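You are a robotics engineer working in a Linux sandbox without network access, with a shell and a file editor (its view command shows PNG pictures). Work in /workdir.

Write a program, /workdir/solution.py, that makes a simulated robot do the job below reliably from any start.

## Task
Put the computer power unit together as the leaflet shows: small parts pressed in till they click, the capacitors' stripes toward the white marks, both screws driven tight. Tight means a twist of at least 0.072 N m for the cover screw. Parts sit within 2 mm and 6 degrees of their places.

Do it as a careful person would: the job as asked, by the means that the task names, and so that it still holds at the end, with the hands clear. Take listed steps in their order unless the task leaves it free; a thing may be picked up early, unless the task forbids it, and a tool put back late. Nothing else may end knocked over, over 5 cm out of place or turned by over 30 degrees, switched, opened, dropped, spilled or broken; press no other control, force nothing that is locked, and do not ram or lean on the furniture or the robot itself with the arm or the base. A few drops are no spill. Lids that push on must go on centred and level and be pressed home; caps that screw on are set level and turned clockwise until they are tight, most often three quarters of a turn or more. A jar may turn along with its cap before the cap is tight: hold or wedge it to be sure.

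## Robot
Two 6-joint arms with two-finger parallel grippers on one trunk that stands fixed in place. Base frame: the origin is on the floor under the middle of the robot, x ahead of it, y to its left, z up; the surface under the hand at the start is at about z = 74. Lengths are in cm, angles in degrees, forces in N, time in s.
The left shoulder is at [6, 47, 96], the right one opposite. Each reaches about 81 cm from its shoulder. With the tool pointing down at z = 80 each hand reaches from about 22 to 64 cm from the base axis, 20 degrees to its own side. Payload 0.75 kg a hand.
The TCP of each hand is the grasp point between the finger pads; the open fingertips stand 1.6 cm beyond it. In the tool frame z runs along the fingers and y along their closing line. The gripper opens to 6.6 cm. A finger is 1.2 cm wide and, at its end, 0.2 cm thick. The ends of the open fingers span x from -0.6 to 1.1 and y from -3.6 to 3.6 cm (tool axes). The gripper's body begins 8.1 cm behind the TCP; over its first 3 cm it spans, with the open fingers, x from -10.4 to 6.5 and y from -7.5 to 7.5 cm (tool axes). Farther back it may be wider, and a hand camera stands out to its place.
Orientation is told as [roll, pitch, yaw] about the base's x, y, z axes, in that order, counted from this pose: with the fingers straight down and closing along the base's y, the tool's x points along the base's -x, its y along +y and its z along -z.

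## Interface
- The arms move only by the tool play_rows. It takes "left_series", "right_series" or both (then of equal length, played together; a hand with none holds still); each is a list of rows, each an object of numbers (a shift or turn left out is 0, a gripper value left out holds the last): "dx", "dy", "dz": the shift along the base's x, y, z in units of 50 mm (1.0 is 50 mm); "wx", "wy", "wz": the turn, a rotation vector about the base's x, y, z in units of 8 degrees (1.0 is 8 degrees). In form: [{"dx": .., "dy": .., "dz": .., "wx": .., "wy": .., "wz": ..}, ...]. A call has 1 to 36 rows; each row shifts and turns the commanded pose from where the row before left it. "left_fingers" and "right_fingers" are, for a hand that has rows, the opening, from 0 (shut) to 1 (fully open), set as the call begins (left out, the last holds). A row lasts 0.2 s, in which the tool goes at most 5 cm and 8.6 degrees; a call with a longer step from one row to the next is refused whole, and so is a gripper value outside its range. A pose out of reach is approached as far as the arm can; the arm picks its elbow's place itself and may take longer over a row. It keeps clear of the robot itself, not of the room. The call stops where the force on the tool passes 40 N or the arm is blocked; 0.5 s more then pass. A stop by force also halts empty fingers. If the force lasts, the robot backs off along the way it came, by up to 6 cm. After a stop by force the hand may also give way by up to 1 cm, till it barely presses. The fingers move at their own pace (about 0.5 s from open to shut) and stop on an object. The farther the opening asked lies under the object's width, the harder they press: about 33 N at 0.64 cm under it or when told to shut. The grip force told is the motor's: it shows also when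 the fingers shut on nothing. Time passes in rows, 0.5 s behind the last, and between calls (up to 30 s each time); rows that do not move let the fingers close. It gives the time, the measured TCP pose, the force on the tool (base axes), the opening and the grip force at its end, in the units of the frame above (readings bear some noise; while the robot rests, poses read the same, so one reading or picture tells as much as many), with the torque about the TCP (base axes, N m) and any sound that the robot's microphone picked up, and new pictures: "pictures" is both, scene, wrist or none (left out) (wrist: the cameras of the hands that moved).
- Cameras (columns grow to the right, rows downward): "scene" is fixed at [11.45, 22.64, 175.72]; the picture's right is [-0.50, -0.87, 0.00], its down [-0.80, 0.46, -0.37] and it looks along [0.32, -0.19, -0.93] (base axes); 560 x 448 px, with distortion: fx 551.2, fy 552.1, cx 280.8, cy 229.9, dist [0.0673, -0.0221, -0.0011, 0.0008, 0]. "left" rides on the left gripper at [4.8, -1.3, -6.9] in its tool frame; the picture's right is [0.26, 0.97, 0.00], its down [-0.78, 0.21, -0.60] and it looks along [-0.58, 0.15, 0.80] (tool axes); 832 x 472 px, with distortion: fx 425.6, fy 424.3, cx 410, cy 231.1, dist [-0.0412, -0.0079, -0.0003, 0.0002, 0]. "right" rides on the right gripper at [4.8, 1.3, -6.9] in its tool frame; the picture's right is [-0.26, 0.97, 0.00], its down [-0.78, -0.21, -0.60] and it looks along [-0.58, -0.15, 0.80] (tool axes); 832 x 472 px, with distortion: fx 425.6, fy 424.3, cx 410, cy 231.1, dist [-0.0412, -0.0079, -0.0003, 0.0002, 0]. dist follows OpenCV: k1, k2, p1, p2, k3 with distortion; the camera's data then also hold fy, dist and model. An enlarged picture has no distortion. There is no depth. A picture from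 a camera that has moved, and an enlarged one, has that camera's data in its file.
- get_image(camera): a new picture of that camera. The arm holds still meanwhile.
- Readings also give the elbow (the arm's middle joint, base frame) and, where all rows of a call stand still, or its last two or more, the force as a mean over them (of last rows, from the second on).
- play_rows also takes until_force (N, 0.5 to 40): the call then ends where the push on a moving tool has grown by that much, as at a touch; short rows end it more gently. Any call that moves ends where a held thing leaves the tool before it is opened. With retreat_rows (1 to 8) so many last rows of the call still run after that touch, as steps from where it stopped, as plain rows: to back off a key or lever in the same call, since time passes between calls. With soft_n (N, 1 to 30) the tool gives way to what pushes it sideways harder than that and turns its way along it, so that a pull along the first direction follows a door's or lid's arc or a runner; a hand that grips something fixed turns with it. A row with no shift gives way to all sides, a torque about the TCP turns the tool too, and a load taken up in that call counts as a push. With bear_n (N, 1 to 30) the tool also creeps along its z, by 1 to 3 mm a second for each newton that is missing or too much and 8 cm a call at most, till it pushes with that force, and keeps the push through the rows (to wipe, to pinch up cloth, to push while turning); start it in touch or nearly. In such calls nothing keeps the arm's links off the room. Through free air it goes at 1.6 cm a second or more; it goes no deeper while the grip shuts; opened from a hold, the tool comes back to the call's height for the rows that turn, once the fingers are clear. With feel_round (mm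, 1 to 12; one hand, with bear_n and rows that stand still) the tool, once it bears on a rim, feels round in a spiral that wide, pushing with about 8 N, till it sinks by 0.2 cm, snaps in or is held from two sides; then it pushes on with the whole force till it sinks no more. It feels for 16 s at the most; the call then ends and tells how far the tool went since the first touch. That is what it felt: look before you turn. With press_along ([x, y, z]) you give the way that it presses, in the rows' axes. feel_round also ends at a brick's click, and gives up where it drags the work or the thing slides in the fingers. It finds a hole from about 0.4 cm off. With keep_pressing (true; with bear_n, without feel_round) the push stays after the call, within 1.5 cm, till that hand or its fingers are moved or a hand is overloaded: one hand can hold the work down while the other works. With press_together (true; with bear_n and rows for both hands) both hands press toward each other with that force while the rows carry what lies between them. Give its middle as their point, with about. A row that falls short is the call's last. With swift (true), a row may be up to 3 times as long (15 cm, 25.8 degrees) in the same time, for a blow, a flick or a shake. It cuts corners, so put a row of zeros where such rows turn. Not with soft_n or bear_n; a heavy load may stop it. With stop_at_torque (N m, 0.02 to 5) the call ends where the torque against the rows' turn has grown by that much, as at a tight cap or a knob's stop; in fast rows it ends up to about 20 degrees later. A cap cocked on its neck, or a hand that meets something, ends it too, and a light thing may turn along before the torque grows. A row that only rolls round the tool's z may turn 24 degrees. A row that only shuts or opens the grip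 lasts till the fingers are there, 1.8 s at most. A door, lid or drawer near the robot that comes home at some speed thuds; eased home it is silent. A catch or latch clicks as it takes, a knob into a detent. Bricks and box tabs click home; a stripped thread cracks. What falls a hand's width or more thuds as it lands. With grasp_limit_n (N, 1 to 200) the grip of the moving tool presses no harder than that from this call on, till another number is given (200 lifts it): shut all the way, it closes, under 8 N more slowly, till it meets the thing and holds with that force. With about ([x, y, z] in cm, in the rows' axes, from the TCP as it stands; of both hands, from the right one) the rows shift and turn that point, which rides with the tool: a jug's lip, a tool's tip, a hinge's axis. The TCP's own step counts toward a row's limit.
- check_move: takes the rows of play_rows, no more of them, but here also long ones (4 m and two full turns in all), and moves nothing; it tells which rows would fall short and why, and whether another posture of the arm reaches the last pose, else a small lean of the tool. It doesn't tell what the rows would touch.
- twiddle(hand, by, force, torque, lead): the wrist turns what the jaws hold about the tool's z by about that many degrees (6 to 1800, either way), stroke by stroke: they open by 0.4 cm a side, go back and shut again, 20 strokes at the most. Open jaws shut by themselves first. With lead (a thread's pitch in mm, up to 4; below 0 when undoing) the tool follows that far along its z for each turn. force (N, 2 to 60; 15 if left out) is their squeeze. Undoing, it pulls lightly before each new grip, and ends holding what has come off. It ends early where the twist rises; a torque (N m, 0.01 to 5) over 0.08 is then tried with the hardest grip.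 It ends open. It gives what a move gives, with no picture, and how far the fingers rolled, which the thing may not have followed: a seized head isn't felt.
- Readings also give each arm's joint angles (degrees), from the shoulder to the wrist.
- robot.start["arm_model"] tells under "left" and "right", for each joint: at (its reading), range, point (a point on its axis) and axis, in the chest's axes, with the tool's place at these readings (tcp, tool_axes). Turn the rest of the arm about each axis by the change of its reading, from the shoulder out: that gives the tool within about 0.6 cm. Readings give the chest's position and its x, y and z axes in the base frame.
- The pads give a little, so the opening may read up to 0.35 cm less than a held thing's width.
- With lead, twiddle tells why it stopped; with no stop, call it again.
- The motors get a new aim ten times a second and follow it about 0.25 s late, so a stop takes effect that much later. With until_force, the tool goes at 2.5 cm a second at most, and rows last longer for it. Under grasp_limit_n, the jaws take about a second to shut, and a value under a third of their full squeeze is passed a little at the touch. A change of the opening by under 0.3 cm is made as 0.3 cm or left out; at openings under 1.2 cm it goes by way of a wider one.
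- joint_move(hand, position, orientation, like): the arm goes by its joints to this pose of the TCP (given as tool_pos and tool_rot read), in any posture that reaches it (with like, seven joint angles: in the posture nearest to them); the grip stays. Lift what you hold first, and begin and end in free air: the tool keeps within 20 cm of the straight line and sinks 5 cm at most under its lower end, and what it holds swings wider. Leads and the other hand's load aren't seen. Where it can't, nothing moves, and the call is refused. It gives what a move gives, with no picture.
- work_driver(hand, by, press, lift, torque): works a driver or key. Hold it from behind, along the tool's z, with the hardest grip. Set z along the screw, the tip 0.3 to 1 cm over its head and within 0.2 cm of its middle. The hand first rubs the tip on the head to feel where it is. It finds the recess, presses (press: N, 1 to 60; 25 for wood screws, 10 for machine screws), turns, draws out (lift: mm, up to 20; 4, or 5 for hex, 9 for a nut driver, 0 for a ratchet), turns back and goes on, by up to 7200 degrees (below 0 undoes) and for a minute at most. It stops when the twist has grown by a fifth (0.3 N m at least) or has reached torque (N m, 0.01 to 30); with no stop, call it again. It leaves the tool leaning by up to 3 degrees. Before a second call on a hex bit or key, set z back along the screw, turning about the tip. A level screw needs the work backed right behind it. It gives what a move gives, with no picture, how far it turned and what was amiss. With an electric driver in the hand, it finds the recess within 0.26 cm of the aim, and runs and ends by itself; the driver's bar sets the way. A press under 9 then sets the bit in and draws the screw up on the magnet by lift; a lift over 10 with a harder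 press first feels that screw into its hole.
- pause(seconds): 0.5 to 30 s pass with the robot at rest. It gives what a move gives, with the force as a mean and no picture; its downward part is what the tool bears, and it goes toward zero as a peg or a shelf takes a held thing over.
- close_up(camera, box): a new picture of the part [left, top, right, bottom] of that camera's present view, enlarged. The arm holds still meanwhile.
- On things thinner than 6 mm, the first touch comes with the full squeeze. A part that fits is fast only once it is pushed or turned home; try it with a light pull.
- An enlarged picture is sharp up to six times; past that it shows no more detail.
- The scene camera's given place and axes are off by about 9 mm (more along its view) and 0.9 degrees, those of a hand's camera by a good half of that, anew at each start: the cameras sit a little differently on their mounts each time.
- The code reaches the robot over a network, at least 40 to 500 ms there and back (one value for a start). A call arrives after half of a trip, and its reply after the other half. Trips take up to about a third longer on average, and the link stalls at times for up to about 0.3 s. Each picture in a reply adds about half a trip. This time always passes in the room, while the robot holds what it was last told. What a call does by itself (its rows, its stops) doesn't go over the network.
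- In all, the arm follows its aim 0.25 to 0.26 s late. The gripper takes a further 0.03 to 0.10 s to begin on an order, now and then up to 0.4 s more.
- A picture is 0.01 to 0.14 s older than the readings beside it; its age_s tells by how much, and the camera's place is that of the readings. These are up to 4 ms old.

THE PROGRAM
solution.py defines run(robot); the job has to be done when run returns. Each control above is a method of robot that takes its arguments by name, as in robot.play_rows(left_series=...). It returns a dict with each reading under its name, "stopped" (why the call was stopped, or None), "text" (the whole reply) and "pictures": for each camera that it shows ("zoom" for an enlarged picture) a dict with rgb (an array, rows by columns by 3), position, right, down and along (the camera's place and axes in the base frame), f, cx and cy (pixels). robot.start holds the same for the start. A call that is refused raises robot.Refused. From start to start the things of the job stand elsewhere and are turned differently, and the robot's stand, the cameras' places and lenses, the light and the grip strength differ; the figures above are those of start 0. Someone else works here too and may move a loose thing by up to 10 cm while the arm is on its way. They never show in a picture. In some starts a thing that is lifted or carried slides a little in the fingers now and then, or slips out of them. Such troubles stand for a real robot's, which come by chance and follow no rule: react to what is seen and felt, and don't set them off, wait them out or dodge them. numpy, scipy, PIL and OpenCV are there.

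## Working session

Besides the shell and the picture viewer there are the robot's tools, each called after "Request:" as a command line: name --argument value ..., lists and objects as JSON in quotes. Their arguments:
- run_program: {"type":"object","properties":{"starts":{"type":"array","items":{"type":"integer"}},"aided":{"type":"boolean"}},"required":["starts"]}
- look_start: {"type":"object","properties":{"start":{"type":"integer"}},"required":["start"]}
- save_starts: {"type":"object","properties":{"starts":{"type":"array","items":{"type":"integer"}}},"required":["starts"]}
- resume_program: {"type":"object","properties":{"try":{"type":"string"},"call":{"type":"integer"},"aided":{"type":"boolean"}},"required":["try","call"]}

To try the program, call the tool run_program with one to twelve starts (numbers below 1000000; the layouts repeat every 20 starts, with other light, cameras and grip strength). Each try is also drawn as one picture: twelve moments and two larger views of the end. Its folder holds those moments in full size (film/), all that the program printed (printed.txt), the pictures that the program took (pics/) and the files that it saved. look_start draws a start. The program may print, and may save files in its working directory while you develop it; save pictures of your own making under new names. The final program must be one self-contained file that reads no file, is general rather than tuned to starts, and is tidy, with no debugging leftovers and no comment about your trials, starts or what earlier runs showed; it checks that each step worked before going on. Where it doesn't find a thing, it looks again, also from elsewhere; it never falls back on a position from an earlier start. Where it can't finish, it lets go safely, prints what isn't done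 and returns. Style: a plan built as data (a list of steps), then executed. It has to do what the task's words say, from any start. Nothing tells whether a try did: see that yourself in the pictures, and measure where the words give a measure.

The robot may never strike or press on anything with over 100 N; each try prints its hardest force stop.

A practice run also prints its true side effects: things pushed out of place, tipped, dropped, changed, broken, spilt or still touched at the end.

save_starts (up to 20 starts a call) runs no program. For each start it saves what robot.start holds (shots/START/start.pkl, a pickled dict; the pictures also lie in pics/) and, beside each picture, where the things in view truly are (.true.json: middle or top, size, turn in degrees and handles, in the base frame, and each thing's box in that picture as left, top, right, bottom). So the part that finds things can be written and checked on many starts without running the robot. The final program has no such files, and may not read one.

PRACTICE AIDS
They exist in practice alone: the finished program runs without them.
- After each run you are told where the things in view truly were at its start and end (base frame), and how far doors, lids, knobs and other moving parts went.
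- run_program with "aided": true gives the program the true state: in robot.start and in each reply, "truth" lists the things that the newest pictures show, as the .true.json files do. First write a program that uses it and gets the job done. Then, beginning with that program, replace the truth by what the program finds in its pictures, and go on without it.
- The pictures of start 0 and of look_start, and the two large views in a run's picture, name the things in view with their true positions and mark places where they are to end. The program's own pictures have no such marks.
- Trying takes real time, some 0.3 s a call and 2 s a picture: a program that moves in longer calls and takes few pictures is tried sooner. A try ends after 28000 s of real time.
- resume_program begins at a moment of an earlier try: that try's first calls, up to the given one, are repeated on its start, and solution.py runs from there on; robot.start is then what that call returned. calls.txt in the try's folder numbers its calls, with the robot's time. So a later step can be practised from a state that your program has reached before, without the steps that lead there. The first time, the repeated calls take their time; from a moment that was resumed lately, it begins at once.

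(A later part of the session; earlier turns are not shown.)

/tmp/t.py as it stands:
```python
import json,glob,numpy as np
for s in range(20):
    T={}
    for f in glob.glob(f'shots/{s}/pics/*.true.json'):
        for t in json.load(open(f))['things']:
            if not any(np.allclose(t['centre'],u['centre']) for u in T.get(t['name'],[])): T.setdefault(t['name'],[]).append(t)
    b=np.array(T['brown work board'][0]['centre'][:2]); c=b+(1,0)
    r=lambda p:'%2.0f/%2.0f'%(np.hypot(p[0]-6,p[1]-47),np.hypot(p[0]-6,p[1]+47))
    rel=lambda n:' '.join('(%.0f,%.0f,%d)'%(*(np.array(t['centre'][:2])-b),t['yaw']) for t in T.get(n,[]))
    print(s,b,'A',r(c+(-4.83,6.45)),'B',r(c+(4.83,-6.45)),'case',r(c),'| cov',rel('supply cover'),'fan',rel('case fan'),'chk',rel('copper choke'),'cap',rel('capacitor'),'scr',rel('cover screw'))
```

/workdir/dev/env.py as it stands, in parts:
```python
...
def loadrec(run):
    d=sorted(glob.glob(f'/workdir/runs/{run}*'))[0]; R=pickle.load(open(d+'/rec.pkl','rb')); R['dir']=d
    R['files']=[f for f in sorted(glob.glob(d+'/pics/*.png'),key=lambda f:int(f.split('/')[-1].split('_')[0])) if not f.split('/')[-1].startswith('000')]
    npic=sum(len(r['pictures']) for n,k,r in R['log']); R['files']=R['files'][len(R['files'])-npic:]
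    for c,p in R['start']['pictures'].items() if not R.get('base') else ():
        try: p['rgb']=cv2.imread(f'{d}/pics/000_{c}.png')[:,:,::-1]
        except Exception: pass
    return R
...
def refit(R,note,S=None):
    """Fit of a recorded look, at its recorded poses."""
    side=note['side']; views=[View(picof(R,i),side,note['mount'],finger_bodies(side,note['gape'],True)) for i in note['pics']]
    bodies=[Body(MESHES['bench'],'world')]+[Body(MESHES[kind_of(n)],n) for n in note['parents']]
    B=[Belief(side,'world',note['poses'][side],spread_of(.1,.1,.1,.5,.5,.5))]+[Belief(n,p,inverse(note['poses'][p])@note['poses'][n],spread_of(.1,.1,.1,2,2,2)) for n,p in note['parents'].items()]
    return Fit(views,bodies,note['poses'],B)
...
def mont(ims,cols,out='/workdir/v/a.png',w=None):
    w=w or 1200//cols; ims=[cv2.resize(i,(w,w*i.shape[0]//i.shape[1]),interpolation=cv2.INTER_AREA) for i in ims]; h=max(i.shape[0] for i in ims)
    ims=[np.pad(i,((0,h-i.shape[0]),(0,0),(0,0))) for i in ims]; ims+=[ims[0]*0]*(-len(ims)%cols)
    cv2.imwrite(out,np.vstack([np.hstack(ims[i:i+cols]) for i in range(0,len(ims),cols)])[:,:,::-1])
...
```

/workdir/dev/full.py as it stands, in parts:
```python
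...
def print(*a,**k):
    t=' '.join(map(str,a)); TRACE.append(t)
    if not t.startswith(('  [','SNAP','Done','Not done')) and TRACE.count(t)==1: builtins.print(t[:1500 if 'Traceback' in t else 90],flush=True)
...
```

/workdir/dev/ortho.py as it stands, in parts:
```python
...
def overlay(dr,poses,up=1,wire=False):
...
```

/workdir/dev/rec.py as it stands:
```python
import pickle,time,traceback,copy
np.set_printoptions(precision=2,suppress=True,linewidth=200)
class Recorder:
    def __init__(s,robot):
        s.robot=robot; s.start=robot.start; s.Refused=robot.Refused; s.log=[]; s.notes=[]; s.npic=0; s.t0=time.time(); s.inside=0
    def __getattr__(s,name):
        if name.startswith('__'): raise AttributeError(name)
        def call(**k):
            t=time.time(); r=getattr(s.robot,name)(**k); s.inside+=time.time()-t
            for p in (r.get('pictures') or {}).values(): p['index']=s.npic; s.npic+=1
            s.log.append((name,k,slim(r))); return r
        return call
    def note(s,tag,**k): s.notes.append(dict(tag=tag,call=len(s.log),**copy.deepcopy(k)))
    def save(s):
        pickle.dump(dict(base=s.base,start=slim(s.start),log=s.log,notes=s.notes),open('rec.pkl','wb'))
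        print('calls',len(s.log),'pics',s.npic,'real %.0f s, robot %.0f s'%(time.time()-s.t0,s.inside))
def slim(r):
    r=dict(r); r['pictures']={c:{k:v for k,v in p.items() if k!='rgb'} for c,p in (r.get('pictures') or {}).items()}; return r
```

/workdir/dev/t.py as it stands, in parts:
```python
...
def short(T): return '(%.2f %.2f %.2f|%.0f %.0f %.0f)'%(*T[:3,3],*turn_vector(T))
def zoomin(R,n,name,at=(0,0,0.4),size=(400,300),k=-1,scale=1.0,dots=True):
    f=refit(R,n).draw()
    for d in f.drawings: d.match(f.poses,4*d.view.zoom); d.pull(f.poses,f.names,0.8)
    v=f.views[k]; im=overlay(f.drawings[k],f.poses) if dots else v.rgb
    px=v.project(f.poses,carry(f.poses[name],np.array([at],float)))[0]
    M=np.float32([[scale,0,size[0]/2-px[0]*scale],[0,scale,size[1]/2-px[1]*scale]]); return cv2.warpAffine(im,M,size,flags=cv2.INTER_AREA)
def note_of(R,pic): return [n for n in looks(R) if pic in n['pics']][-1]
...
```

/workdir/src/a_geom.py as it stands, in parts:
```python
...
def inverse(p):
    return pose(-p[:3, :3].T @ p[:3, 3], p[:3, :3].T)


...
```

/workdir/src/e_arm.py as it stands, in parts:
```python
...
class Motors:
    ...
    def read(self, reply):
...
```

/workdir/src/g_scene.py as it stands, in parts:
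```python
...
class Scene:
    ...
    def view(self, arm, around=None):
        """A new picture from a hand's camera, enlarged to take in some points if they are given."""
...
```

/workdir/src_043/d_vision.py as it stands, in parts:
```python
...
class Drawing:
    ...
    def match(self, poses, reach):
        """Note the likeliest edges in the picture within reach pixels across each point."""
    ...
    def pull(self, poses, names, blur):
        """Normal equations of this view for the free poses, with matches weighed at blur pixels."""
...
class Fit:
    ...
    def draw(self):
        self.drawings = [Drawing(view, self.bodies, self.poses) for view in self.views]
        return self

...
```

```bash
cd /workdir && s=46; ls runs/044_start$s | head; grep -n "SNAP\|Done\|Setback" runs/044_start$s/trace.txt | tail -14; n=$(grep -n "put on the cover" runs/044_start$s/trace.txt | head -1 | cut -d: -f1); sed -n "$((n)),$((n+110))p" runs/044_start$s/trace.txt | cut -c1-200 | grep -v "trim left\|trim right"
```

```text
calls.txt
film
film.png
pics
printed.txt
rec.pkl
solution.py
trace.txt
335:Done: press in the second capacitor.
354:Setback: the left hand cannot reach that far.
392:SNAP s8 call 846
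393:Done: slide in the fan.
394:SNAP s9 call 846
395:Done: have the screws within reach still.
420:SNAP s10 call 899
421:Done: put on the cover.
465:Setback: the screw 1 does not sit right.
472:Setback: the screw 1 is not where it was.
476:Setback: no hand can take the screw 1.
480:Setback: no hand can take the screw 1.
484:Setback: no hand can take the screw 1.
488:Setback: no hand can take the screw 1.
Done: put on the cover.
  [902 t1651] travel right (-9.35 9.69 18.96|-111 -125 -40) q [ 70  37  63  -5  55 150] cpu 0.0
  [903 t1651] look rw reg 0.82/793 pic 219
  [904 t1651] look rz reg 0.88/500 screw 1 0.81/91 (-9.51 10.57 0.17|73 36 40) pic 220
  [907 t1671] PLAN screw 1 left lean 23>23 w0.9 final False to (-1.47 22.46 0.22|25 99 117) cpu 17
  [909 t1685] travel left (-7.44 9.94 5.68|54 149 -10) q [ 60  22 116 -19  23  41] cpu 0.1
  [911 t1685] look lwz reg 0.79/926 screw 1 0.74/109 (-9.45 10.53 0.22|72 37 40) pic 222
  [915 t1692] look lz reg 0.67/436 screw 1 0.72/62 (-9.47 10.53 0.24|72 37 41) pic 223
  [920 t1702] look lz reg 0.83/270 screw 1 0.76/78 (-9.52 10.42 3.23|72 36 41) ray [ 0.57 -0.36 -0.74] pic 224
  [920 t1702] picked screw 1 opening 0.78
  [921 t1708] travel left (-0.74 23.44 4.11|-81 139 15) q [ 47  28 108 -25  54 127] cpu 0.1
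  [923 t1708] look lwz reg 0.79/338 screw 1 0.75/111 (-2.49 22.30 2.28|25 98 118) ray [ 0.25  0.6  -0.76] pic 226
  [929 t1718] look lwz reg 0.77/544 screw 1 0.62/114 (-2.25 22.63 0.21|21 103 119) pic 228
  [931 t1724] travel left (0.51 23.28 19.89|124 -105 27) q [ 26   2 113  26  53 115] cpu 0.0
  [932 t1724] look lw reg 0.82/514 pic 229
  [933 t1724] look lz reg 0.86/378 screw 1 0.69/66 (-2.29 22.60 0.26|22 103 119) pic 230
  [936 t1744] PLAN screw 1 left lean 45>36 w0.9 final True to (5.89 -6.49 8.00|-0 -0 45) cpu 17
  [938 t1757] travel left (-0.39 24.11 5.36|125 79 -51) q [  14   31  112   54   61 -135] cpu 0.1
  [940 t1757] look lwz reg 0.67/1683 screw 1 0.72/57 (-2.31 22.64 0.20|24 98 119) pic 232
  [943 t1762] look lz reg 0.69/388 screw 1 0.81/41 (-2.32 22.64 0.20|24 98 119) pic 233
  [948 t1772] look lz reg 0.70/287 screw 1 0.88/60 (-2.16 22.63 3.14|22 99 118) ray [-0.39 -0.86 -0.34] pic 234
  [948 t1772] picked screw 1 opening 0.78
  [949 t1780] travel left (4.87 -5.48 13.17|149 -58 49) q [  58   40   71  -15   34 -151] cpu 0.2
  [951 t1780] look lwz reg 0.72/649 screw 1 0.88/41 (4.71 -6.38 11.11|0 -0 45) ray [ 0.08 -0.15 -0.99] pic 236
  [953 t1783] look lz reg 0.85/358 screw 1 0.87/21 (4.88 -6.52 8.67|1 0 46) ray [ 0.08 -0.15 -0.99] pic 237
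  [966 t1805] touch left [-0.1   0.07 -0.32  0.38 -0.8  -1.04] F [-2.5  2.6  9. ]
  [967 t1805] look lz reg 0.85/398 screw 1 0.86/18 (4.90 -6.54 7.94|-1 1 46) ray [ 0.07 -0.16 -0.98] pic 238
  [971 t1811] look lz reg 0.85/354 screw 1 0.89/23 (4.68 -6.36 8.92|0 0 45) ray [ 0.07 -0.15 -0.99] pic 239
  [983 t1831] touch left [-0.02 -0.07 -0.3  -0.23  0.43  0.1 ] F [-3.5  2.1  7.7]
  [984 t1831] look lz reg 0.86/414 screw 1 0.85/20 (4.84 -6.41 7.90|-0 -1 45) ray [ 0.08 -0.15 -0.99] pic 240
  [985 t1832] pressed clicked 0
  [989 t1837] look lwz reg 0.71/776 screw 1 0.37/35 (4.77 -6.22 7.64|-1 0 45) pic 242
  [989 t1837] sits_right False (-4.74 6.19 6.98|0 1 -135)
Setback: the screw 1 does not sit right.
  [991 t1842] travel left (3.84 -2.90 27.62|151 -55 48) q [  57   28   62  -11   56 -156] cpu 0.1
  [992 t1842] look lw reg 0.78/842 pic 243
  [993 t1842] look lz reg 0.77/317 screw 1 0.40/23 (4.77 -6.23 7.63|-1 0 45) pic 244
  [996 t1845] PLAN screw 1 right lean 0>1 w0.9 final True to (5.94 -6.58 7.87|0 0 45) cpu 0
  [1000 t1864] travel right (6.29 -6.34 13.96|69 166 -1) q [48 50 44 -3 89 89] cpu 0.1
  [1002 t1864] look rwz reg 0.84/981 screw 1 0.43/39 (4.68 -6.17 7.52|-1 0 45) pic 246
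Setback: the screw 1 is not where it was.
  [1005 t1870] travel right (4.67 -7.24 27.09|-58 -148 -31) q [39 31 57 24 84 77] cpu 0.1
  [1006 t1870] look rw reg 0.78/629 pic 247
  [1007 t1870] look rz reg 0.83/575 screw 1 0.48/23 (4.71 -6.22 7.46|-1 0 45) pic 248
Setback: no hand can take the screw 1.
  [1009 t1874] travel right (4.75 -7.64 27.05|-58 -148 -31) q [39 31 58 23 84 77] cpu 0.1
  [1010 t1874] look rw reg 0.80/569 pic 249
  [1011 t1874] look rz reg 0.84/574 screw 1 0.55/25 (4.73 -6.23 7.47|-1 0 45) pic 250
Setback: no hand can take the screw 1.
  [1013 t1878] travel right (4.72 -7.68 27.07|-59 -149 -31) q [39 31 58 23 84 77] cpu 0.0
  [1014 t1878] look rw reg 0.80/561 pic 251
  [1015 t1878] look rz reg 0.83/577 screw 1 0.51/25 (4.74 -6.23 7.48|-1 -0 45) pic 252
Setback: no hand can take the screw 1.
  [1017 t1882] travel right (4.78 -7.51 26.97|-59 -149 -31) q [39 31 57 23 84 77] cpu 0.0
  [1018 t1882] look rw reg 0.80/538 pic 253
  [1019 t1882] look rz reg 0.84/573 screw 1 0.50/23 (4.73 -6.23 7.49|-0 -0 45) pic 254
Setback: no hand can take the screw 1.
Could not set the first screw in its hole: no hand can take the screw 1.
Not done: set the first screw in its hole; run the first screw down; set the second screw in its hole; run the second screw down; drive the first screw tight; drive the second screw tight; put the dri
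calls 1020 pics 255 real 2135 s, robot 1737 s
```

```bash
cd /workdir && export OMP_NUM_THREADS=1 OPENBLAS_NUM_THREADS=1 && cat dev/off.py | head -30 && cat > /tmp/a.py <<'E'
exec(open('/workdir/dev/t.py').read())
R=loadrec('044_start46')
ims=[]
for p in (237,238,239,240,242,244,246,248):
    n=note_of(R,p)
    ims.append(zoomin(R,n,'screw 1',(0,0,0.8),(400,300),-1,1.0,False))
    print(p, short(inverse(n['poses']['cover'])@n['poses']['screw 1']), short(n['poses']['cover']), short(n['poses']['case']))
mont(ims,4)
E
rm -f v/a.png; python3 /tmp/a.py
```

```text
exec(open('/workdir/dev/env.py').read())
class Fake:
    def __init__(s,R): s.start=R['start']
def truth_of(R):
    T={}
    for r in [R['start']]+[l[2] for l in R['log']]:
        for t in r.get('truth') or []:
            if not any(u['centre']==t['centre'] for u in T.get(t['name'],[])): T.setdefault(t['name'],[]).append(t)
    return T
def survey_views(R):
    """yields (scene, arm, tag, picture) in order, with readings set"""
    S=Scene(Fake(R)); notes={n['call']:n for n in R['notes']}
    for i,(name,k,r) in enumerate(R['log']):
        for a in S.arms.values():
            if name=='play_rows' and a.side+'_series' in k: a.read(r)
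        if i+1 in notes:
            n=notes[i+1]; a=S.arms[n['side']]
            if n['tag']=='high': a.mount=n['mount']
            yield S,a,n['tag'],picof(R,r['pictures'][a.side])
def register(S,a,pic,R):
    own=View(pic,'base',a.reading@a.mount); p=R['start']['pictures']['scene']; sc=View(p,'base',camera_pose(p))
    v=View(pic,a.side,a.mount,finger_bodies(a.side,a.opening,True)); out=[]
    for stand in (inverse(locate_bench([own])),inverse(locate_bench([own,sc])),S.arms['left'].ends()[0]):
        a.stand=stand
        f=S.fit(a,[v]); f.search(a.side,a.belief().spread,(16,8,4)).refine(12,8,5,4); out.append((f.support()[0],stand,f))
        if out[-1][0]>0.68: break
    _,a.stand,f=max(out,key=lambda o:o[0]); return f
KIND={'supply cover':'cover','case fan':'fan','capacitor':'capacitor','copper choke':'choke','cover screw':'screw'}
237 (-4.85 6.51 7.99|-0 -1 -135) (1.05 -0.05 0.70|-0 -0 -180) (1.06 -0.03 0.01|0 0 0)
238 (-4.86 6.53 7.26|1 1 -134) (1.06 -0.05 0.70|-0 -0 -180) (1.06 -0.03 0.02|0 0 0)
239 (-4.65 6.34 8.24|0 -0 -135) (1.07 -0.06 0.71|1 -0 180) (1.07 -0.03 0.02|0 0 0)
240 (-4.81 6.38 7.23|-1 0 -135) (1.08 -0.06 0.71|1 -0 180) (1.07 -0.03 0.02|0 0 -0)
242 (-4.74 6.19 6.98|0 1 -135) (1.07 -0.05 0.71|-0 0 -180) (1.07 -0.03 0.02|0 0 0)
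244 (-4.74 6.19 6.97|0 1 -135) (1.08 -0.05 0.70|1 -1 180) (1.07 -0.03 0.01|0 0 -0)
246 (-4.65 6.14 6.86|-0 1 -135) (1.10 -0.03 0.70|1 -0 180) (1.08 -0.02 0.01|0 0 -0)
248 (-4.68 6.21 6.79|-0 1 -135) (1.09 -0.02 0.73|1 -0 180) (1.08 -0.01 0.03|0 0 -0)
```

View /workdir/v/a.png

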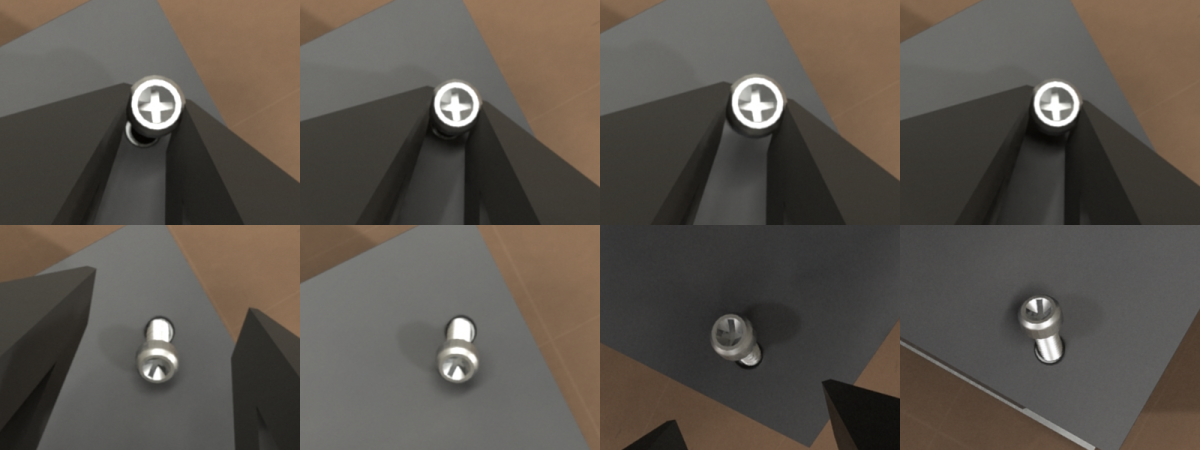

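```bash
cd /workdir && s=48; n=$(grep -n "PLAN choke" runs/044_start$s/trace.txt | head -1 | cut -d: -f1); sed -n "$((n)),$((n+100))p" runs/044_start$s/trace.txt | cut -c1-200 | grep -v "trim left\|trim right"; grep -n "SNAP\|Setback" runs/044_start$s/trace.txt | tail -9 | cut -c1-100
```

```text
  [209 t343] PLAN choke right lean 0>0 w3.3 final False to (-10.62 -17.05 0.79|50 -98 -98) cpu 11
  [213 t361] travel right (-13.21 -1.83 5.40|-179 15 -0) q [  59   47   66   -2   66 -110] cpu 0.2
  [215 t361] look rwz reg 0.79/700 choke 0.54/277 (-13.92 -0.15 0.71|92 -4 -10) pic 57
  [218 t367] look rz reg 0.79/214 choke 0.58/146 (-13.91 -0.15 0.69|92 -4 -10) pic 58
  [225 t378] look rz reg 0.79/117 choke 0.48/229 (-13.96 -0.35 3.15|91 -5 -9) ray [-0.46  0.33 -0.82] pic 59
  [225 t378] picked choke opening 3.15
  [226 t385] travel right (-11.92 -15.59 4.08|-77 162 0) q [ 48  31 100  -2  47  -2] cpu 0.1
Setback: the choke has slipped.
  [228 t396] travel right (-12.13 -16.26 3.40|179 16 0) q [  48   31  102   -2   46 -140] cpu 0.1
  [230 t396] look rwz reg 0.81/253 choke 0.25/335 (-13.10 -14.61 2.56|91 10 6) ray [-0.56  0.16 -0.81] pic 61
  [236 t407] look rwz reg 0.77/563 choke 0.55/286 (-13.44 -14.05 0.83|92 12 0) pic 63
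  [238 t412] travel right (-10.84 -16.93 19.68|-169 -30 -36) q [  52    5  110  -19   44 -137] cpu 0.1
  [239 t412] look rw reg 0.82/599 pic 64
  [240 t412] look rz reg 0.81/444 choke 0.60/196 (-13.46 -14.07 0.76|92 12 -1) pic 65
  [243 t425] PLAN choke right lean 0>0 w2.7 final False to (-10.70 -17.14 0.88|52 -102 -102) cpu 10
  [244 t430] travel right (-12.34 -15.68 5.31|134 -120 1) q [ 49  29 100  -2  49 -46] cpu 0.1
  [246 t430] look rwz reg 0.77/754 choke 0.55/286 (-13.47 -14.07 0.75|92 11 1) pic 67
  [249 t435] look rz reg 0.75/354 choke 0.50/167 (-13.48 -14.09 0.73|92 10 0) pic 68
  [258 t452] FORGET choke
Setback: the fingers did not close on the choke.
  [260 t455] travel right (-13.65 -16.78 17.85|124 -105 27) q [ 57  26  83 -18  88 -39] cpu 0.0
  [261 t455] look rw reg 0.81/402 pic 69
  [262 t455] spotted choke (-13.62 -15.35 0.76|77 66 61)
  [265 t468] PLAN choke right lean 0>0 w3.4 final False to (-10.82 -17.24 0.77|41 -109 -99) cpu 10
  [267 t478] travel right (-12.14 -15.76 5.77|137 117 -0) q [ 48  29 100  -2  50 148] cpu 0.1
  [269 t478] look rwz reg 0.83/724 choke 0.76/295 (-14.59 -15.38 0.74|76 66 60) pic 72
  [273 t485] look rz reg 0.84/383 choke 0.75/168 (-14.57 -15.37 0.74|76 66 60) pic 73
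  [278 t494] look rz reg 0.80/173 choke 0.70/252 (-14.74 -15.68 3.45|76 66 61) ray [-0.32 -0.49 -0.81] pic 74
  [278 t494] picked choke opening 3.22
  [279 t502] travel right (-11.86 -15.64 3.77|-63 167 1) q [ 48  31 101  -2  45   8] cpu 0.1
  [281 t502] look rwz reg 0.82/642 choke 0.75/390 (-11.91 -17.05 2.59|42 -108 -100) ray [ 0.56  0.16 -0.81] pic 76
  [287 t512] look rwz reg 0.82/755 choke 0.81/308 (-11.86 -17.40 0.77|42 -107 -101) pic 78
  [289 t516] travel right (-13.34 -15.47 19.25|54 -148 11) q [ 48  32  69   1 101  10] cpu 0.1
  [290 t516] look rw reg 0.81/766 pic 79
  [291 t516] look rz reg 0.90/428 choke 0.85/169 (-11.85 -17.38 0.77|41 -107 -101) pic 80
  [294 t529] PLAN choke right lean 45>49 w2.7 final False to (-12.80 -4.60 0.00|0 0 60) cpu 11
  [295 t534] travel right (-13.06 -14.90 5.33|138 -63 56) q [ 67  42  89 -42  75 -43] cpu 0.1
  [297 t534] look rwz reg 0.87/589 choke 0.83/237 (-11.86 -17.38 0.80|41 -107 -101) pic 82
  [299 t537] look rz reg 0.86/295 choke 0.79/148 (-11.87 -17.38 0.81|40 -107 -101) pic 83
  [305 t548] look rz reg 0.88/159 choke 0.74/244 (-11.73 -17.22 3.54|42 -108 -101) ray [ 0.34 -0.25 -0.91] pic 84
  [305 t548] picked choke opening 2.55
  [306 t556] travel right (-13.75 -4.29 5.20|33 128 -16) q [ 75  53  70 -50  77 124] cpu 0.1
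  [308 t556] look rwz reg 0.65/1841 choke 0.54/338 (-13.83 -4.77 2.04|0 1 60) ray [ 0.77 -0.54 -0.35] pic 86
  [315 t568] look rwz reg 0.67/2076 choke 0.74/361 (-13.82 -4.29 -0.11|1 0 61) pic 88
  [317 t575] travel right (-11.51 -3.29 21.21|-102 -124 -21) q [ 50  26  76  18  63 124] cpu 0.1
  [318 t575] look rw reg 0.80/914 pic 89
  [319 t575] look rz reg 0.86/670 choke 0.85/127 (-13.81 -4.26 -0.11|-0 0 61) pic 90
  [322 t578] PLAN choke left lean 8>7 w1.1 final True to (0.46 3.53 1.22|0 0 180) cpu 0
  [325 t592] travel left (-12.60 -3.92 7.19|88 -149 6) q [ 59  54  50   3  72 116] cpu 0.2
  [327 t592] look lwz reg 0.83/649 choke 0.75/206 (-13.81 -4.32 -0.10|1 0 61) pic 92
  [329 t595] look lz reg 0.85/200 choke 0.70/112 (-13.82 -4.32 -0.09|2 -0 62) pic 93
  [334 t604] look lz reg 0.86/86 choke 0.68/117 (-13.82 -4.65 2.84|-0 3 61) ray [-0.01  0.33 -0.94] pic 94
  [334 t604] picked choke opening 0.89
  [336 t616] travel left (0.13 3.38 7.88|-180 2 -8) q [  49   61   35   -8   81 -135] cpu 0.1
  [338 t616] look lwz reg 0.75/1490 choke 0.57/156 (-0.55 3.55 4.10|-0 -0 179) ray [-0.32 -0.14 -0.94] pic 96
  [342 t623] look lz reg 0.72/663 choke 0.64/79 (-0.41 3.58 2.06|-1 1 178) ray [-0.32 -0.13 -0.94] pic 97
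  [350 t635] touch left [-0.09  0.06 -0.72  0.62  0.21  0.25] F [-10.4  11.4   7.4]
  [351 t635] look lz reg 0.74/656 choke 0.70/79 (-0.43 3.63 1.52|-2 1 180) ray [-0.31 -0.14 -0.94] pic 98
  [354 t638] look lz reg 0.74/652 choke 0.76/79 (-0.60 3.59 1.75|3 1 180) ray [-0.33 -0.13 -0.93] pic 99
  [362 t651] touch left [-0.07  0.18 -0.54  0.81  0.24 -0.45] F [ 6.2 -6.5  7.4]
  [363 t651] look lz reg 0.75/647 choke 0.79/76 (-0.56 3.54 1.37|-0 -2 -180) ray [-0.29 -0.14 -0.95] pic 100
  [370 t660] pressed clicked 0
  [371 t660] look lz reg 0.74/605 choke 0.79/82 (-0.61 3.59 1.28|6 -2 -180) ray [-0.27 -0.14 -0.95] pic 101
  [375 t673] travel left (0.26 3.82 7.94|109 131 -11) q [ 45  52  52   3  67 -40] cpu 0.1
  [377 t673] look lwz reg 0.78/2626 choke 0.69/246 (-0.74 3.62 1.14|2 -1 180) pic 103
  [385 t686] touch left [-0.32  0.1  -0.91  0.1   0.18 -0.51] F [-8.9  9.7  8.8]
  [392 t695] PLAY left False: stops so far: 1, the hardest at 45 N | stopped in row 8 (left hand): the force on the tool passed its limit at 45 N (the readings are from after the stop); the commanded 
  [393 t697] PLAY left False: stops so far: 2, the hardest at 46 N | stopped in row 7 (left hand): the force on the tool passed its limit at 46 N (the readings are from after the stop); the commanded 
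  [394 t698] pressed clicked 0
Setback: the choke has not clicked.
  [398 t710] travel left (-0.56 4.34 23.35|58 -149 31) q [39 44 42 22 84 79] cpu 0.1
  [399 t710] look lw reg 0.79/1083 pic 104
  [400 t710] look lz reg 0.76/2011 choke 0.84/129 (-0.76 3.67 1.19|2 -0 179) pic 105
  [403 t713] PLAN choke left lean 6>7 w1.1 final True to (0.35 3.65 1.19|0 1 180) cpu 0
  [405 t724] travel left (-0.02 3.62 8.62|-180 0 -10) q [  49   58   39   -9   79 -133] cpu 0.1
  [407 t724] look lwz reg 0.77/1984 choke 0.78/177 (-0.63 3.64 1.17|-2 -1 -180) pic 107
  [409 t727] look lz reg 0.73/968 choke 0.68/102 (-0.62 3.62 1.20|-2 -2 -180) pic 108
346:SNAP s7 call 736
399:SNAP s8 call 855
401:SNAP s9 call 855
447:SNAP s10 call 1031
502:SNAP s11 call 1154
545:Setback: the fingers get no grip on the screw 1.
571:Setback: the fingers get no grip on the screw 1.
597:Setback: the fingers get no grip on the screw 1.
623:Setback: the fingers get no grip on the screw 1.
```

```bash
cd /workdir && s=48; n=$(grep -n "Done: have the screws within reach still" runs/044_start$s/trace.txt | head -1 | cut -d: -f1); sed -n "$((n)),$((n+110))p" runs/044_start$s/trace.txt | cut -c1-220 | grep -v "trim left\|trim right"
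```

```text
Done: have the screws within reach still.
  [858 t1484] travel right (5.94 -31.18 27.04|-176 0 -38) q [  23   12   85  -12   59 -152] cpu 0.1
  [859 t1484] look rw reg 0.81/517 pic 216
  [861 t1484] PLAN cover right lean 30>30 w4.2 final True to (1.05 0.01 0.76|-0 0 -0) cpu 0
  [863 t1490] travel right (5.33 -29.22 13.27|-172 12 46) q [  17   58   34   12  113 -151] cpu 0.1
  [865 t1490] look rwz reg 0.86/467 cover 0.64/1759 (4.18 -29.27 -0.00|0 -0 82) pic 218
  [869 t1497] look rz reg 0.88/171 cover 0.55/858 (4.18 -29.28 -0.01|0 -0 82) pic 219
  [877 t1510] look rz reg 0.83/123 cover 0.62/821 (4.55 -29.33 3.37|-0 -1 83) ray [-0.52  0.13 -0.84] pic 220
  [877 t1510] picked cover opening 4.14
  [878 t1516] travel right (1.19 -0.42 20.08|-110 111 29) q [ 42  48  41  21  70 -49] cpu 0.1
  [880 t1516] look rwz reg 0.00/0 cover 0.56/1706 (0.06 -0.70 10.25|-2 -0 0) ray [ 0.07  0.52 -0.85] pic 222
  [883 t1520] look rz reg 0.00/0 cover 0.61/830 (-0.02 -0.10 8.99|-0 -0 0) ray [ 0.07  0.54 -0.84] pic 223
  [905 t1556] look rz reg 0.00/1 cover 0.61/787 (-0.12 -0.02 1.87|-1 -0 1) ray [ 0.07  0.54 -0.84] pic 224
  [922 t1581] touch left [ 0.04 -0.23 -1.13 -0.09  0.34 -0.06] F [-17.   -9.3   3.1]
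  [923 t1581] look rz reg 0.00/0 cover 0.62/817 (-0.10 0.23 1.57|1 -0 1) ray [ 0.08  0.56 -0.83] pic 225
  [931 t1592] look rz reg 0.00/0 cover 0.62/838 (-0.14 -0.01 2.19|-0 -0 0) ray [ 0.09  0.54 -0.84] pic 226
  [945 t1612] touch left [-0.23  0.05 -1.15  1.    1.48 -0.31] F [-15.8  -6.8   2.4]
  [946 t1612] look rz reg 0.01/2 cover 0.61/840 (0.13 0.12 1.55|1 -1 1) ray [ 0.1   0.54 -0.83] pic 227
  [951 t1618] look rz reg 0.00/1 cover 0.63/845 (0.01 0.41 1.78|1 -1 1) ray [ 0.12  0.54 -0.84] pic 228
  [959 t1630] touch left [-0.1  -0.09 -1.29 -0.29  1.17 -0.88] F [-1.9  4.9  3.2]
  [960 t1630] look rz reg 0.46/40 cover 0.63/844 (0.09 0.02 1.75|0 -1 1) ray [ 0.12  0.53 -0.84] pic 229
  [967 t1641] look rz reg 0.58/35 cover 0.62/869 (-0.04 -0.08 2.12|1 -0 1) ray [ 0.12  0.52 -0.85] pic 230
  [992 t1678] touch left [-0.03  0.35 -0.27  0.21 -0.07 -0.3 ] F [-13.   -4.9   9.6]
  [993 t1678] look rz reg 0.73/263 cover 0.59/823 (-0.12 -0.53 0.81|-1 1 1) ray [ 0.11  0.5  -0.86] pic 231
  [1002 t1692] look rz reg 0.36/17 cover 0.64/866 (-0.13 -0.30 2.26|-0 1 0) ray [ 0.12  0.52 -0.84] pic 232
  [1023 t1723] touch left [-0.05 -0.41 -0.62 -0.15  0.5  -1.47] F [-13.3  -6.8   7.7]
  [1024 t1723] look rz reg 0.79/151 cover 0.57/888 (-0.06 -0.10 1.06|-3 0 1) ray [ 0.12  0.51 -0.85] pic 233
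  [1027 t1727] pressed clicked 0
  [1031 t1731] look rwz reg 0.51/2322 cover 0.40/1729 (0.13 -0.03 0.91|1 -1 -1) pic 235
  [1031 t1731] sits_right True (0.13 -0.03 0.91|1 -1 -1)
SNAP s10 call 1031
Done: put on the cover.
  [1034 t1746] travel left (-7.20 12.36 19.58|4 -155 20) q [36 34 66 22 90 34] cpu 0.1
  [1035 t1746] look lw reg 0.72/936 pic 236
  [1036 t1746] look lz reg 0.83/658 screw 1 0.85/65 (-8.88 11.22 0.13|66 47 57) pic 237
  [1039 t1763] PLAN screw 1 left lean 22>22 w0.9 final False to (-10.66 21.23 0.22|38 84 105) cpu 15
  [1041 t1774] travel left (-7.11 10.78 5.52|170 -30 34) q [  53   31  101  -28   31 -132] cpu 0.1
  [1043 t1774] look lwz reg 0.79/885 screw 1 0.73/75 (-8.85 11.16 0.27|66 47 58) pic 239
  [1045 t1777] look lz reg 0.84/409 screw 1 0.70/42 (-8.84 11.16 0.27|66 47 58) pic 240
  [1060 t1801] look lz reg 0.80/191 screw 1 0.83/39 (-8.86 11.47 3.17|67 47 58) ray [-0.29 -0.07 -0.95] pic 241
  [1060 t1801] picked screw 1 opening 0.78
  [1061 t1805] travel left (-10.11 21.55 3.83|-159 -57 -33) q [ 52  28 110 -38  46 -67] cpu 0.1
  [1063 t1805] look lwz reg 0.78/564 screw 1 0.83/63 (-11.72 21.11 2.55|38 84 105) ray [-0.06 -0.29 -0.96] pic 243
  [1069 t1815] look lwz reg 0.80/927 screw 1 0.85/72 (-11.52 21.39 0.43|36 84 108) pic 245
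  [1071 t1818] travel left (-9.23 21.02 19.46|-145 -57 -24) q [ 51  23  85 -27  88 -85] cpu 0.1
  [1072 t1818] look lw reg 0.83/540 pic 246
  [1073 t1818] look lz reg 0.87/646 screw 1 0.76/46 (-11.55 21.41 0.44|36 84 108) pic 247
  [1076 t1838] PLAN screw 1 left lean 30>46 w0.9 final True to (6.01 -6.13 8.08|-1 1 75) cpu 18
  [1077 t1842] travel left (-9.24 22.55 5.75|153 59 -40) q [  26   31  101   26   63 -132] cpu 0.1
  [1079 t1842] look lwz reg 0.72/1155 screw 1 0.80/73 (-11.53 21.38 0.42|37 85 107) pic 249
  [1081 t1846] look lz reg 0.69/651 screw 1 0.84/37 (-11.51 21.39 0.43|37 85 107) pic 250
  [1091 t1862] look lz reg 0.73/121 screw 1 0.88/37 (-11.53 21.51 3.25|38 86 106) ray [-0.54 -0.7  -0.46] pic 251
  [1091 t1862] picked screw 1 opening 0.78
  [1093 t1869] travel left (4.94 -5.83 12.65|159 -17 68) q [  58   60   38  -44   51 -120] cpu 0.2
  [1095 t1869] look lwz reg 0.81/733 screw 1 0.90/31 (4.65 -6.50 10.48|-1 -0 75) ray [ 0.23 -0.24 -0.94] pic 253
  [1097 t1872] look lz reg 0.89/686 screw 1 0.91/19 (5.19 -6.18 9.13|-1 1 75) ray [ 0.22 -0.25 -0.94] pic 254
  [1100 t1877] touch left [-0.28  0.47 -1.24  1.87  0.57  0.06] F [ 2.3 -5.9  6.6]
  [1101 t1877] look lz reg 0.89/694 screw 1 0.91/19 (5.40 -6.55 9.04|-2 2 76) ray [ 0.23 -0.27 -0.93] pic 255
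  [1104 t1880] look lz reg 0.88/668 screw 1 0.92/21 (5.15 -5.96 9.53|-0 1 76) ray [ 0.22 -0.25 -0.94] pic 256
  [1119 t1903] touch left [-0.11  0.29 -1.22  0.84  0.36  0.33] F [-6.4 10.4  9.8]
  [1120 t1903] look lz reg 0.88/699 screw 1 0.92/20 (5.25 -6.40 8.96|-2 1 76) ray [ 0.24 -0.26 -0.94] pic 257
  [1123 t1906] look lz reg 0.88/695 screw 1 0.92/20 (5.10 -6.04 9.35|-1 1 76) ray [ 0.23 -0.25 -0.94] pic 258
  [1136 t1927] touch left [-0.1   0.16 -1.18  0.67 -0.49  0.21] F [-1.4  2.6  7.5]
  [1137 t1927] look lz reg 0.89/689 screw 1 0.91/20 (5.24 -6.24 8.96|-1 2 76) ray [ 0.21 -0.26 -0.94] pic 259
  [1142 t1934] look lz reg 0.88/683 screw 1 0.91/21 (5.01 -5.96 9.56|-1 1 76) ray [ 0.22 -0.25 -0.94] pic 260
  [1148 t1943] touch left [ 0.05  0.01 -0.38  0.21  0.21 -0.19] F [  6.6 -10.8   9. ]
  [1149 t1943] look lz reg 0.88/705 screw 1 0.91/14 (5.08 -6.07 8.15|-1 1 76) ray [ 0.22 -0.25 -0.94] pic 261
  [1150 t1944] pressed clicked 0
  [1154 t1949] look lwz reg 0.81/1122 screw 1 0.91/11 (5.18 -6.08 7.86|-0 1 76) pic 263
  [1154 t1949] sits_right True (4.82 -6.42 7.02|-0 0 75)
SNAP s11 call 1154
Done: set the first screw in its hole.
  [1158 t1969] travel right (6.95 -5.74 13.15|-108 118 24) q [ 36  54  40  18  68 -52] cpu 0.2
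  [1158 t1969] turned 0
  [1160 t1969] look rwz reg 0.52/1481 pic 265
  [1163 t1976] lower left [-0.03 -0.05 -0.51  0.09  0.11 -0.48] F [ 0.6 -1.   7.9]
  [1167 t1987] turned 84
  [1168 t1987] look rz reg 0.54/602 pic 266
  [1179 t2007] lower left [-0.12 -0.11 -0.81 -0.06  0.27  0.24] F [-14.   -8.4  18.3]
```

```bash
cd /workdir && export OMP_NUM_THREADS=1 OPENBLAS_NUM_THREADS=1 && cat > /tmp/a.py <<'E'
exec(open('/workdir/dev/t.py').read())
R=loadrec('044_start48')
ims=[]
for p,k in ((222,0),(225,0),(231,0),(233,0),(235,0),(236,0),(253,0),(265,0),(265,1)):
    n=note_of(R,p)
    f=refit(R,n).draw()
    for d in f.drawings: d.match(f.poses,4*d.view.zoom); d.pull(f.poses,f.names,0.8)
    ims.append(cv2.resize(overlay(f.drawings[k],f.poses),(520,295),interpolation=cv2.INTER_AREA))
    print(p, short(n['poses']['cover']), short(n['poses']['case']))
mont(ims,3)
E
rm -f v/a.png; python3 /tmp/a.py
```

```text
222 (1.14 -0.66 10.28|-2 0 0) (1.05 0.02 0.03|-0 0 -0)
225 (0.96 0.26 1.60|0 0 1) (1.05 0.02 0.03|-0 0 -0)
231 (0.93 -0.51 0.84|-1 1 1) (1.05 0.02 0.03|-0 0 -0)
233 (0.99 -0.08 1.09|-3 0 1) (1.05 0.02 0.03|-0 0 -0)
235 (1.19 -0.01 0.95|1 -1 -1) (1.06 0.02 0.04|-0 0 -0)
236 (1.18 0.02 0.79|-0 0 0) (1.07 0.01 0.05|-0 0 0)
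253 (1.30 0.28 0.81|-2 1 2) (1.11 0.11 0.05|-1 0 1)
265 (1.27 0.30 0.93|-2 1 2) (1.10 0.11 0.09|-1 1 1)
265 (1.27 0.30 0.93|-2 1 2) (1.10 0.11 0.09|-1 1 1)
```

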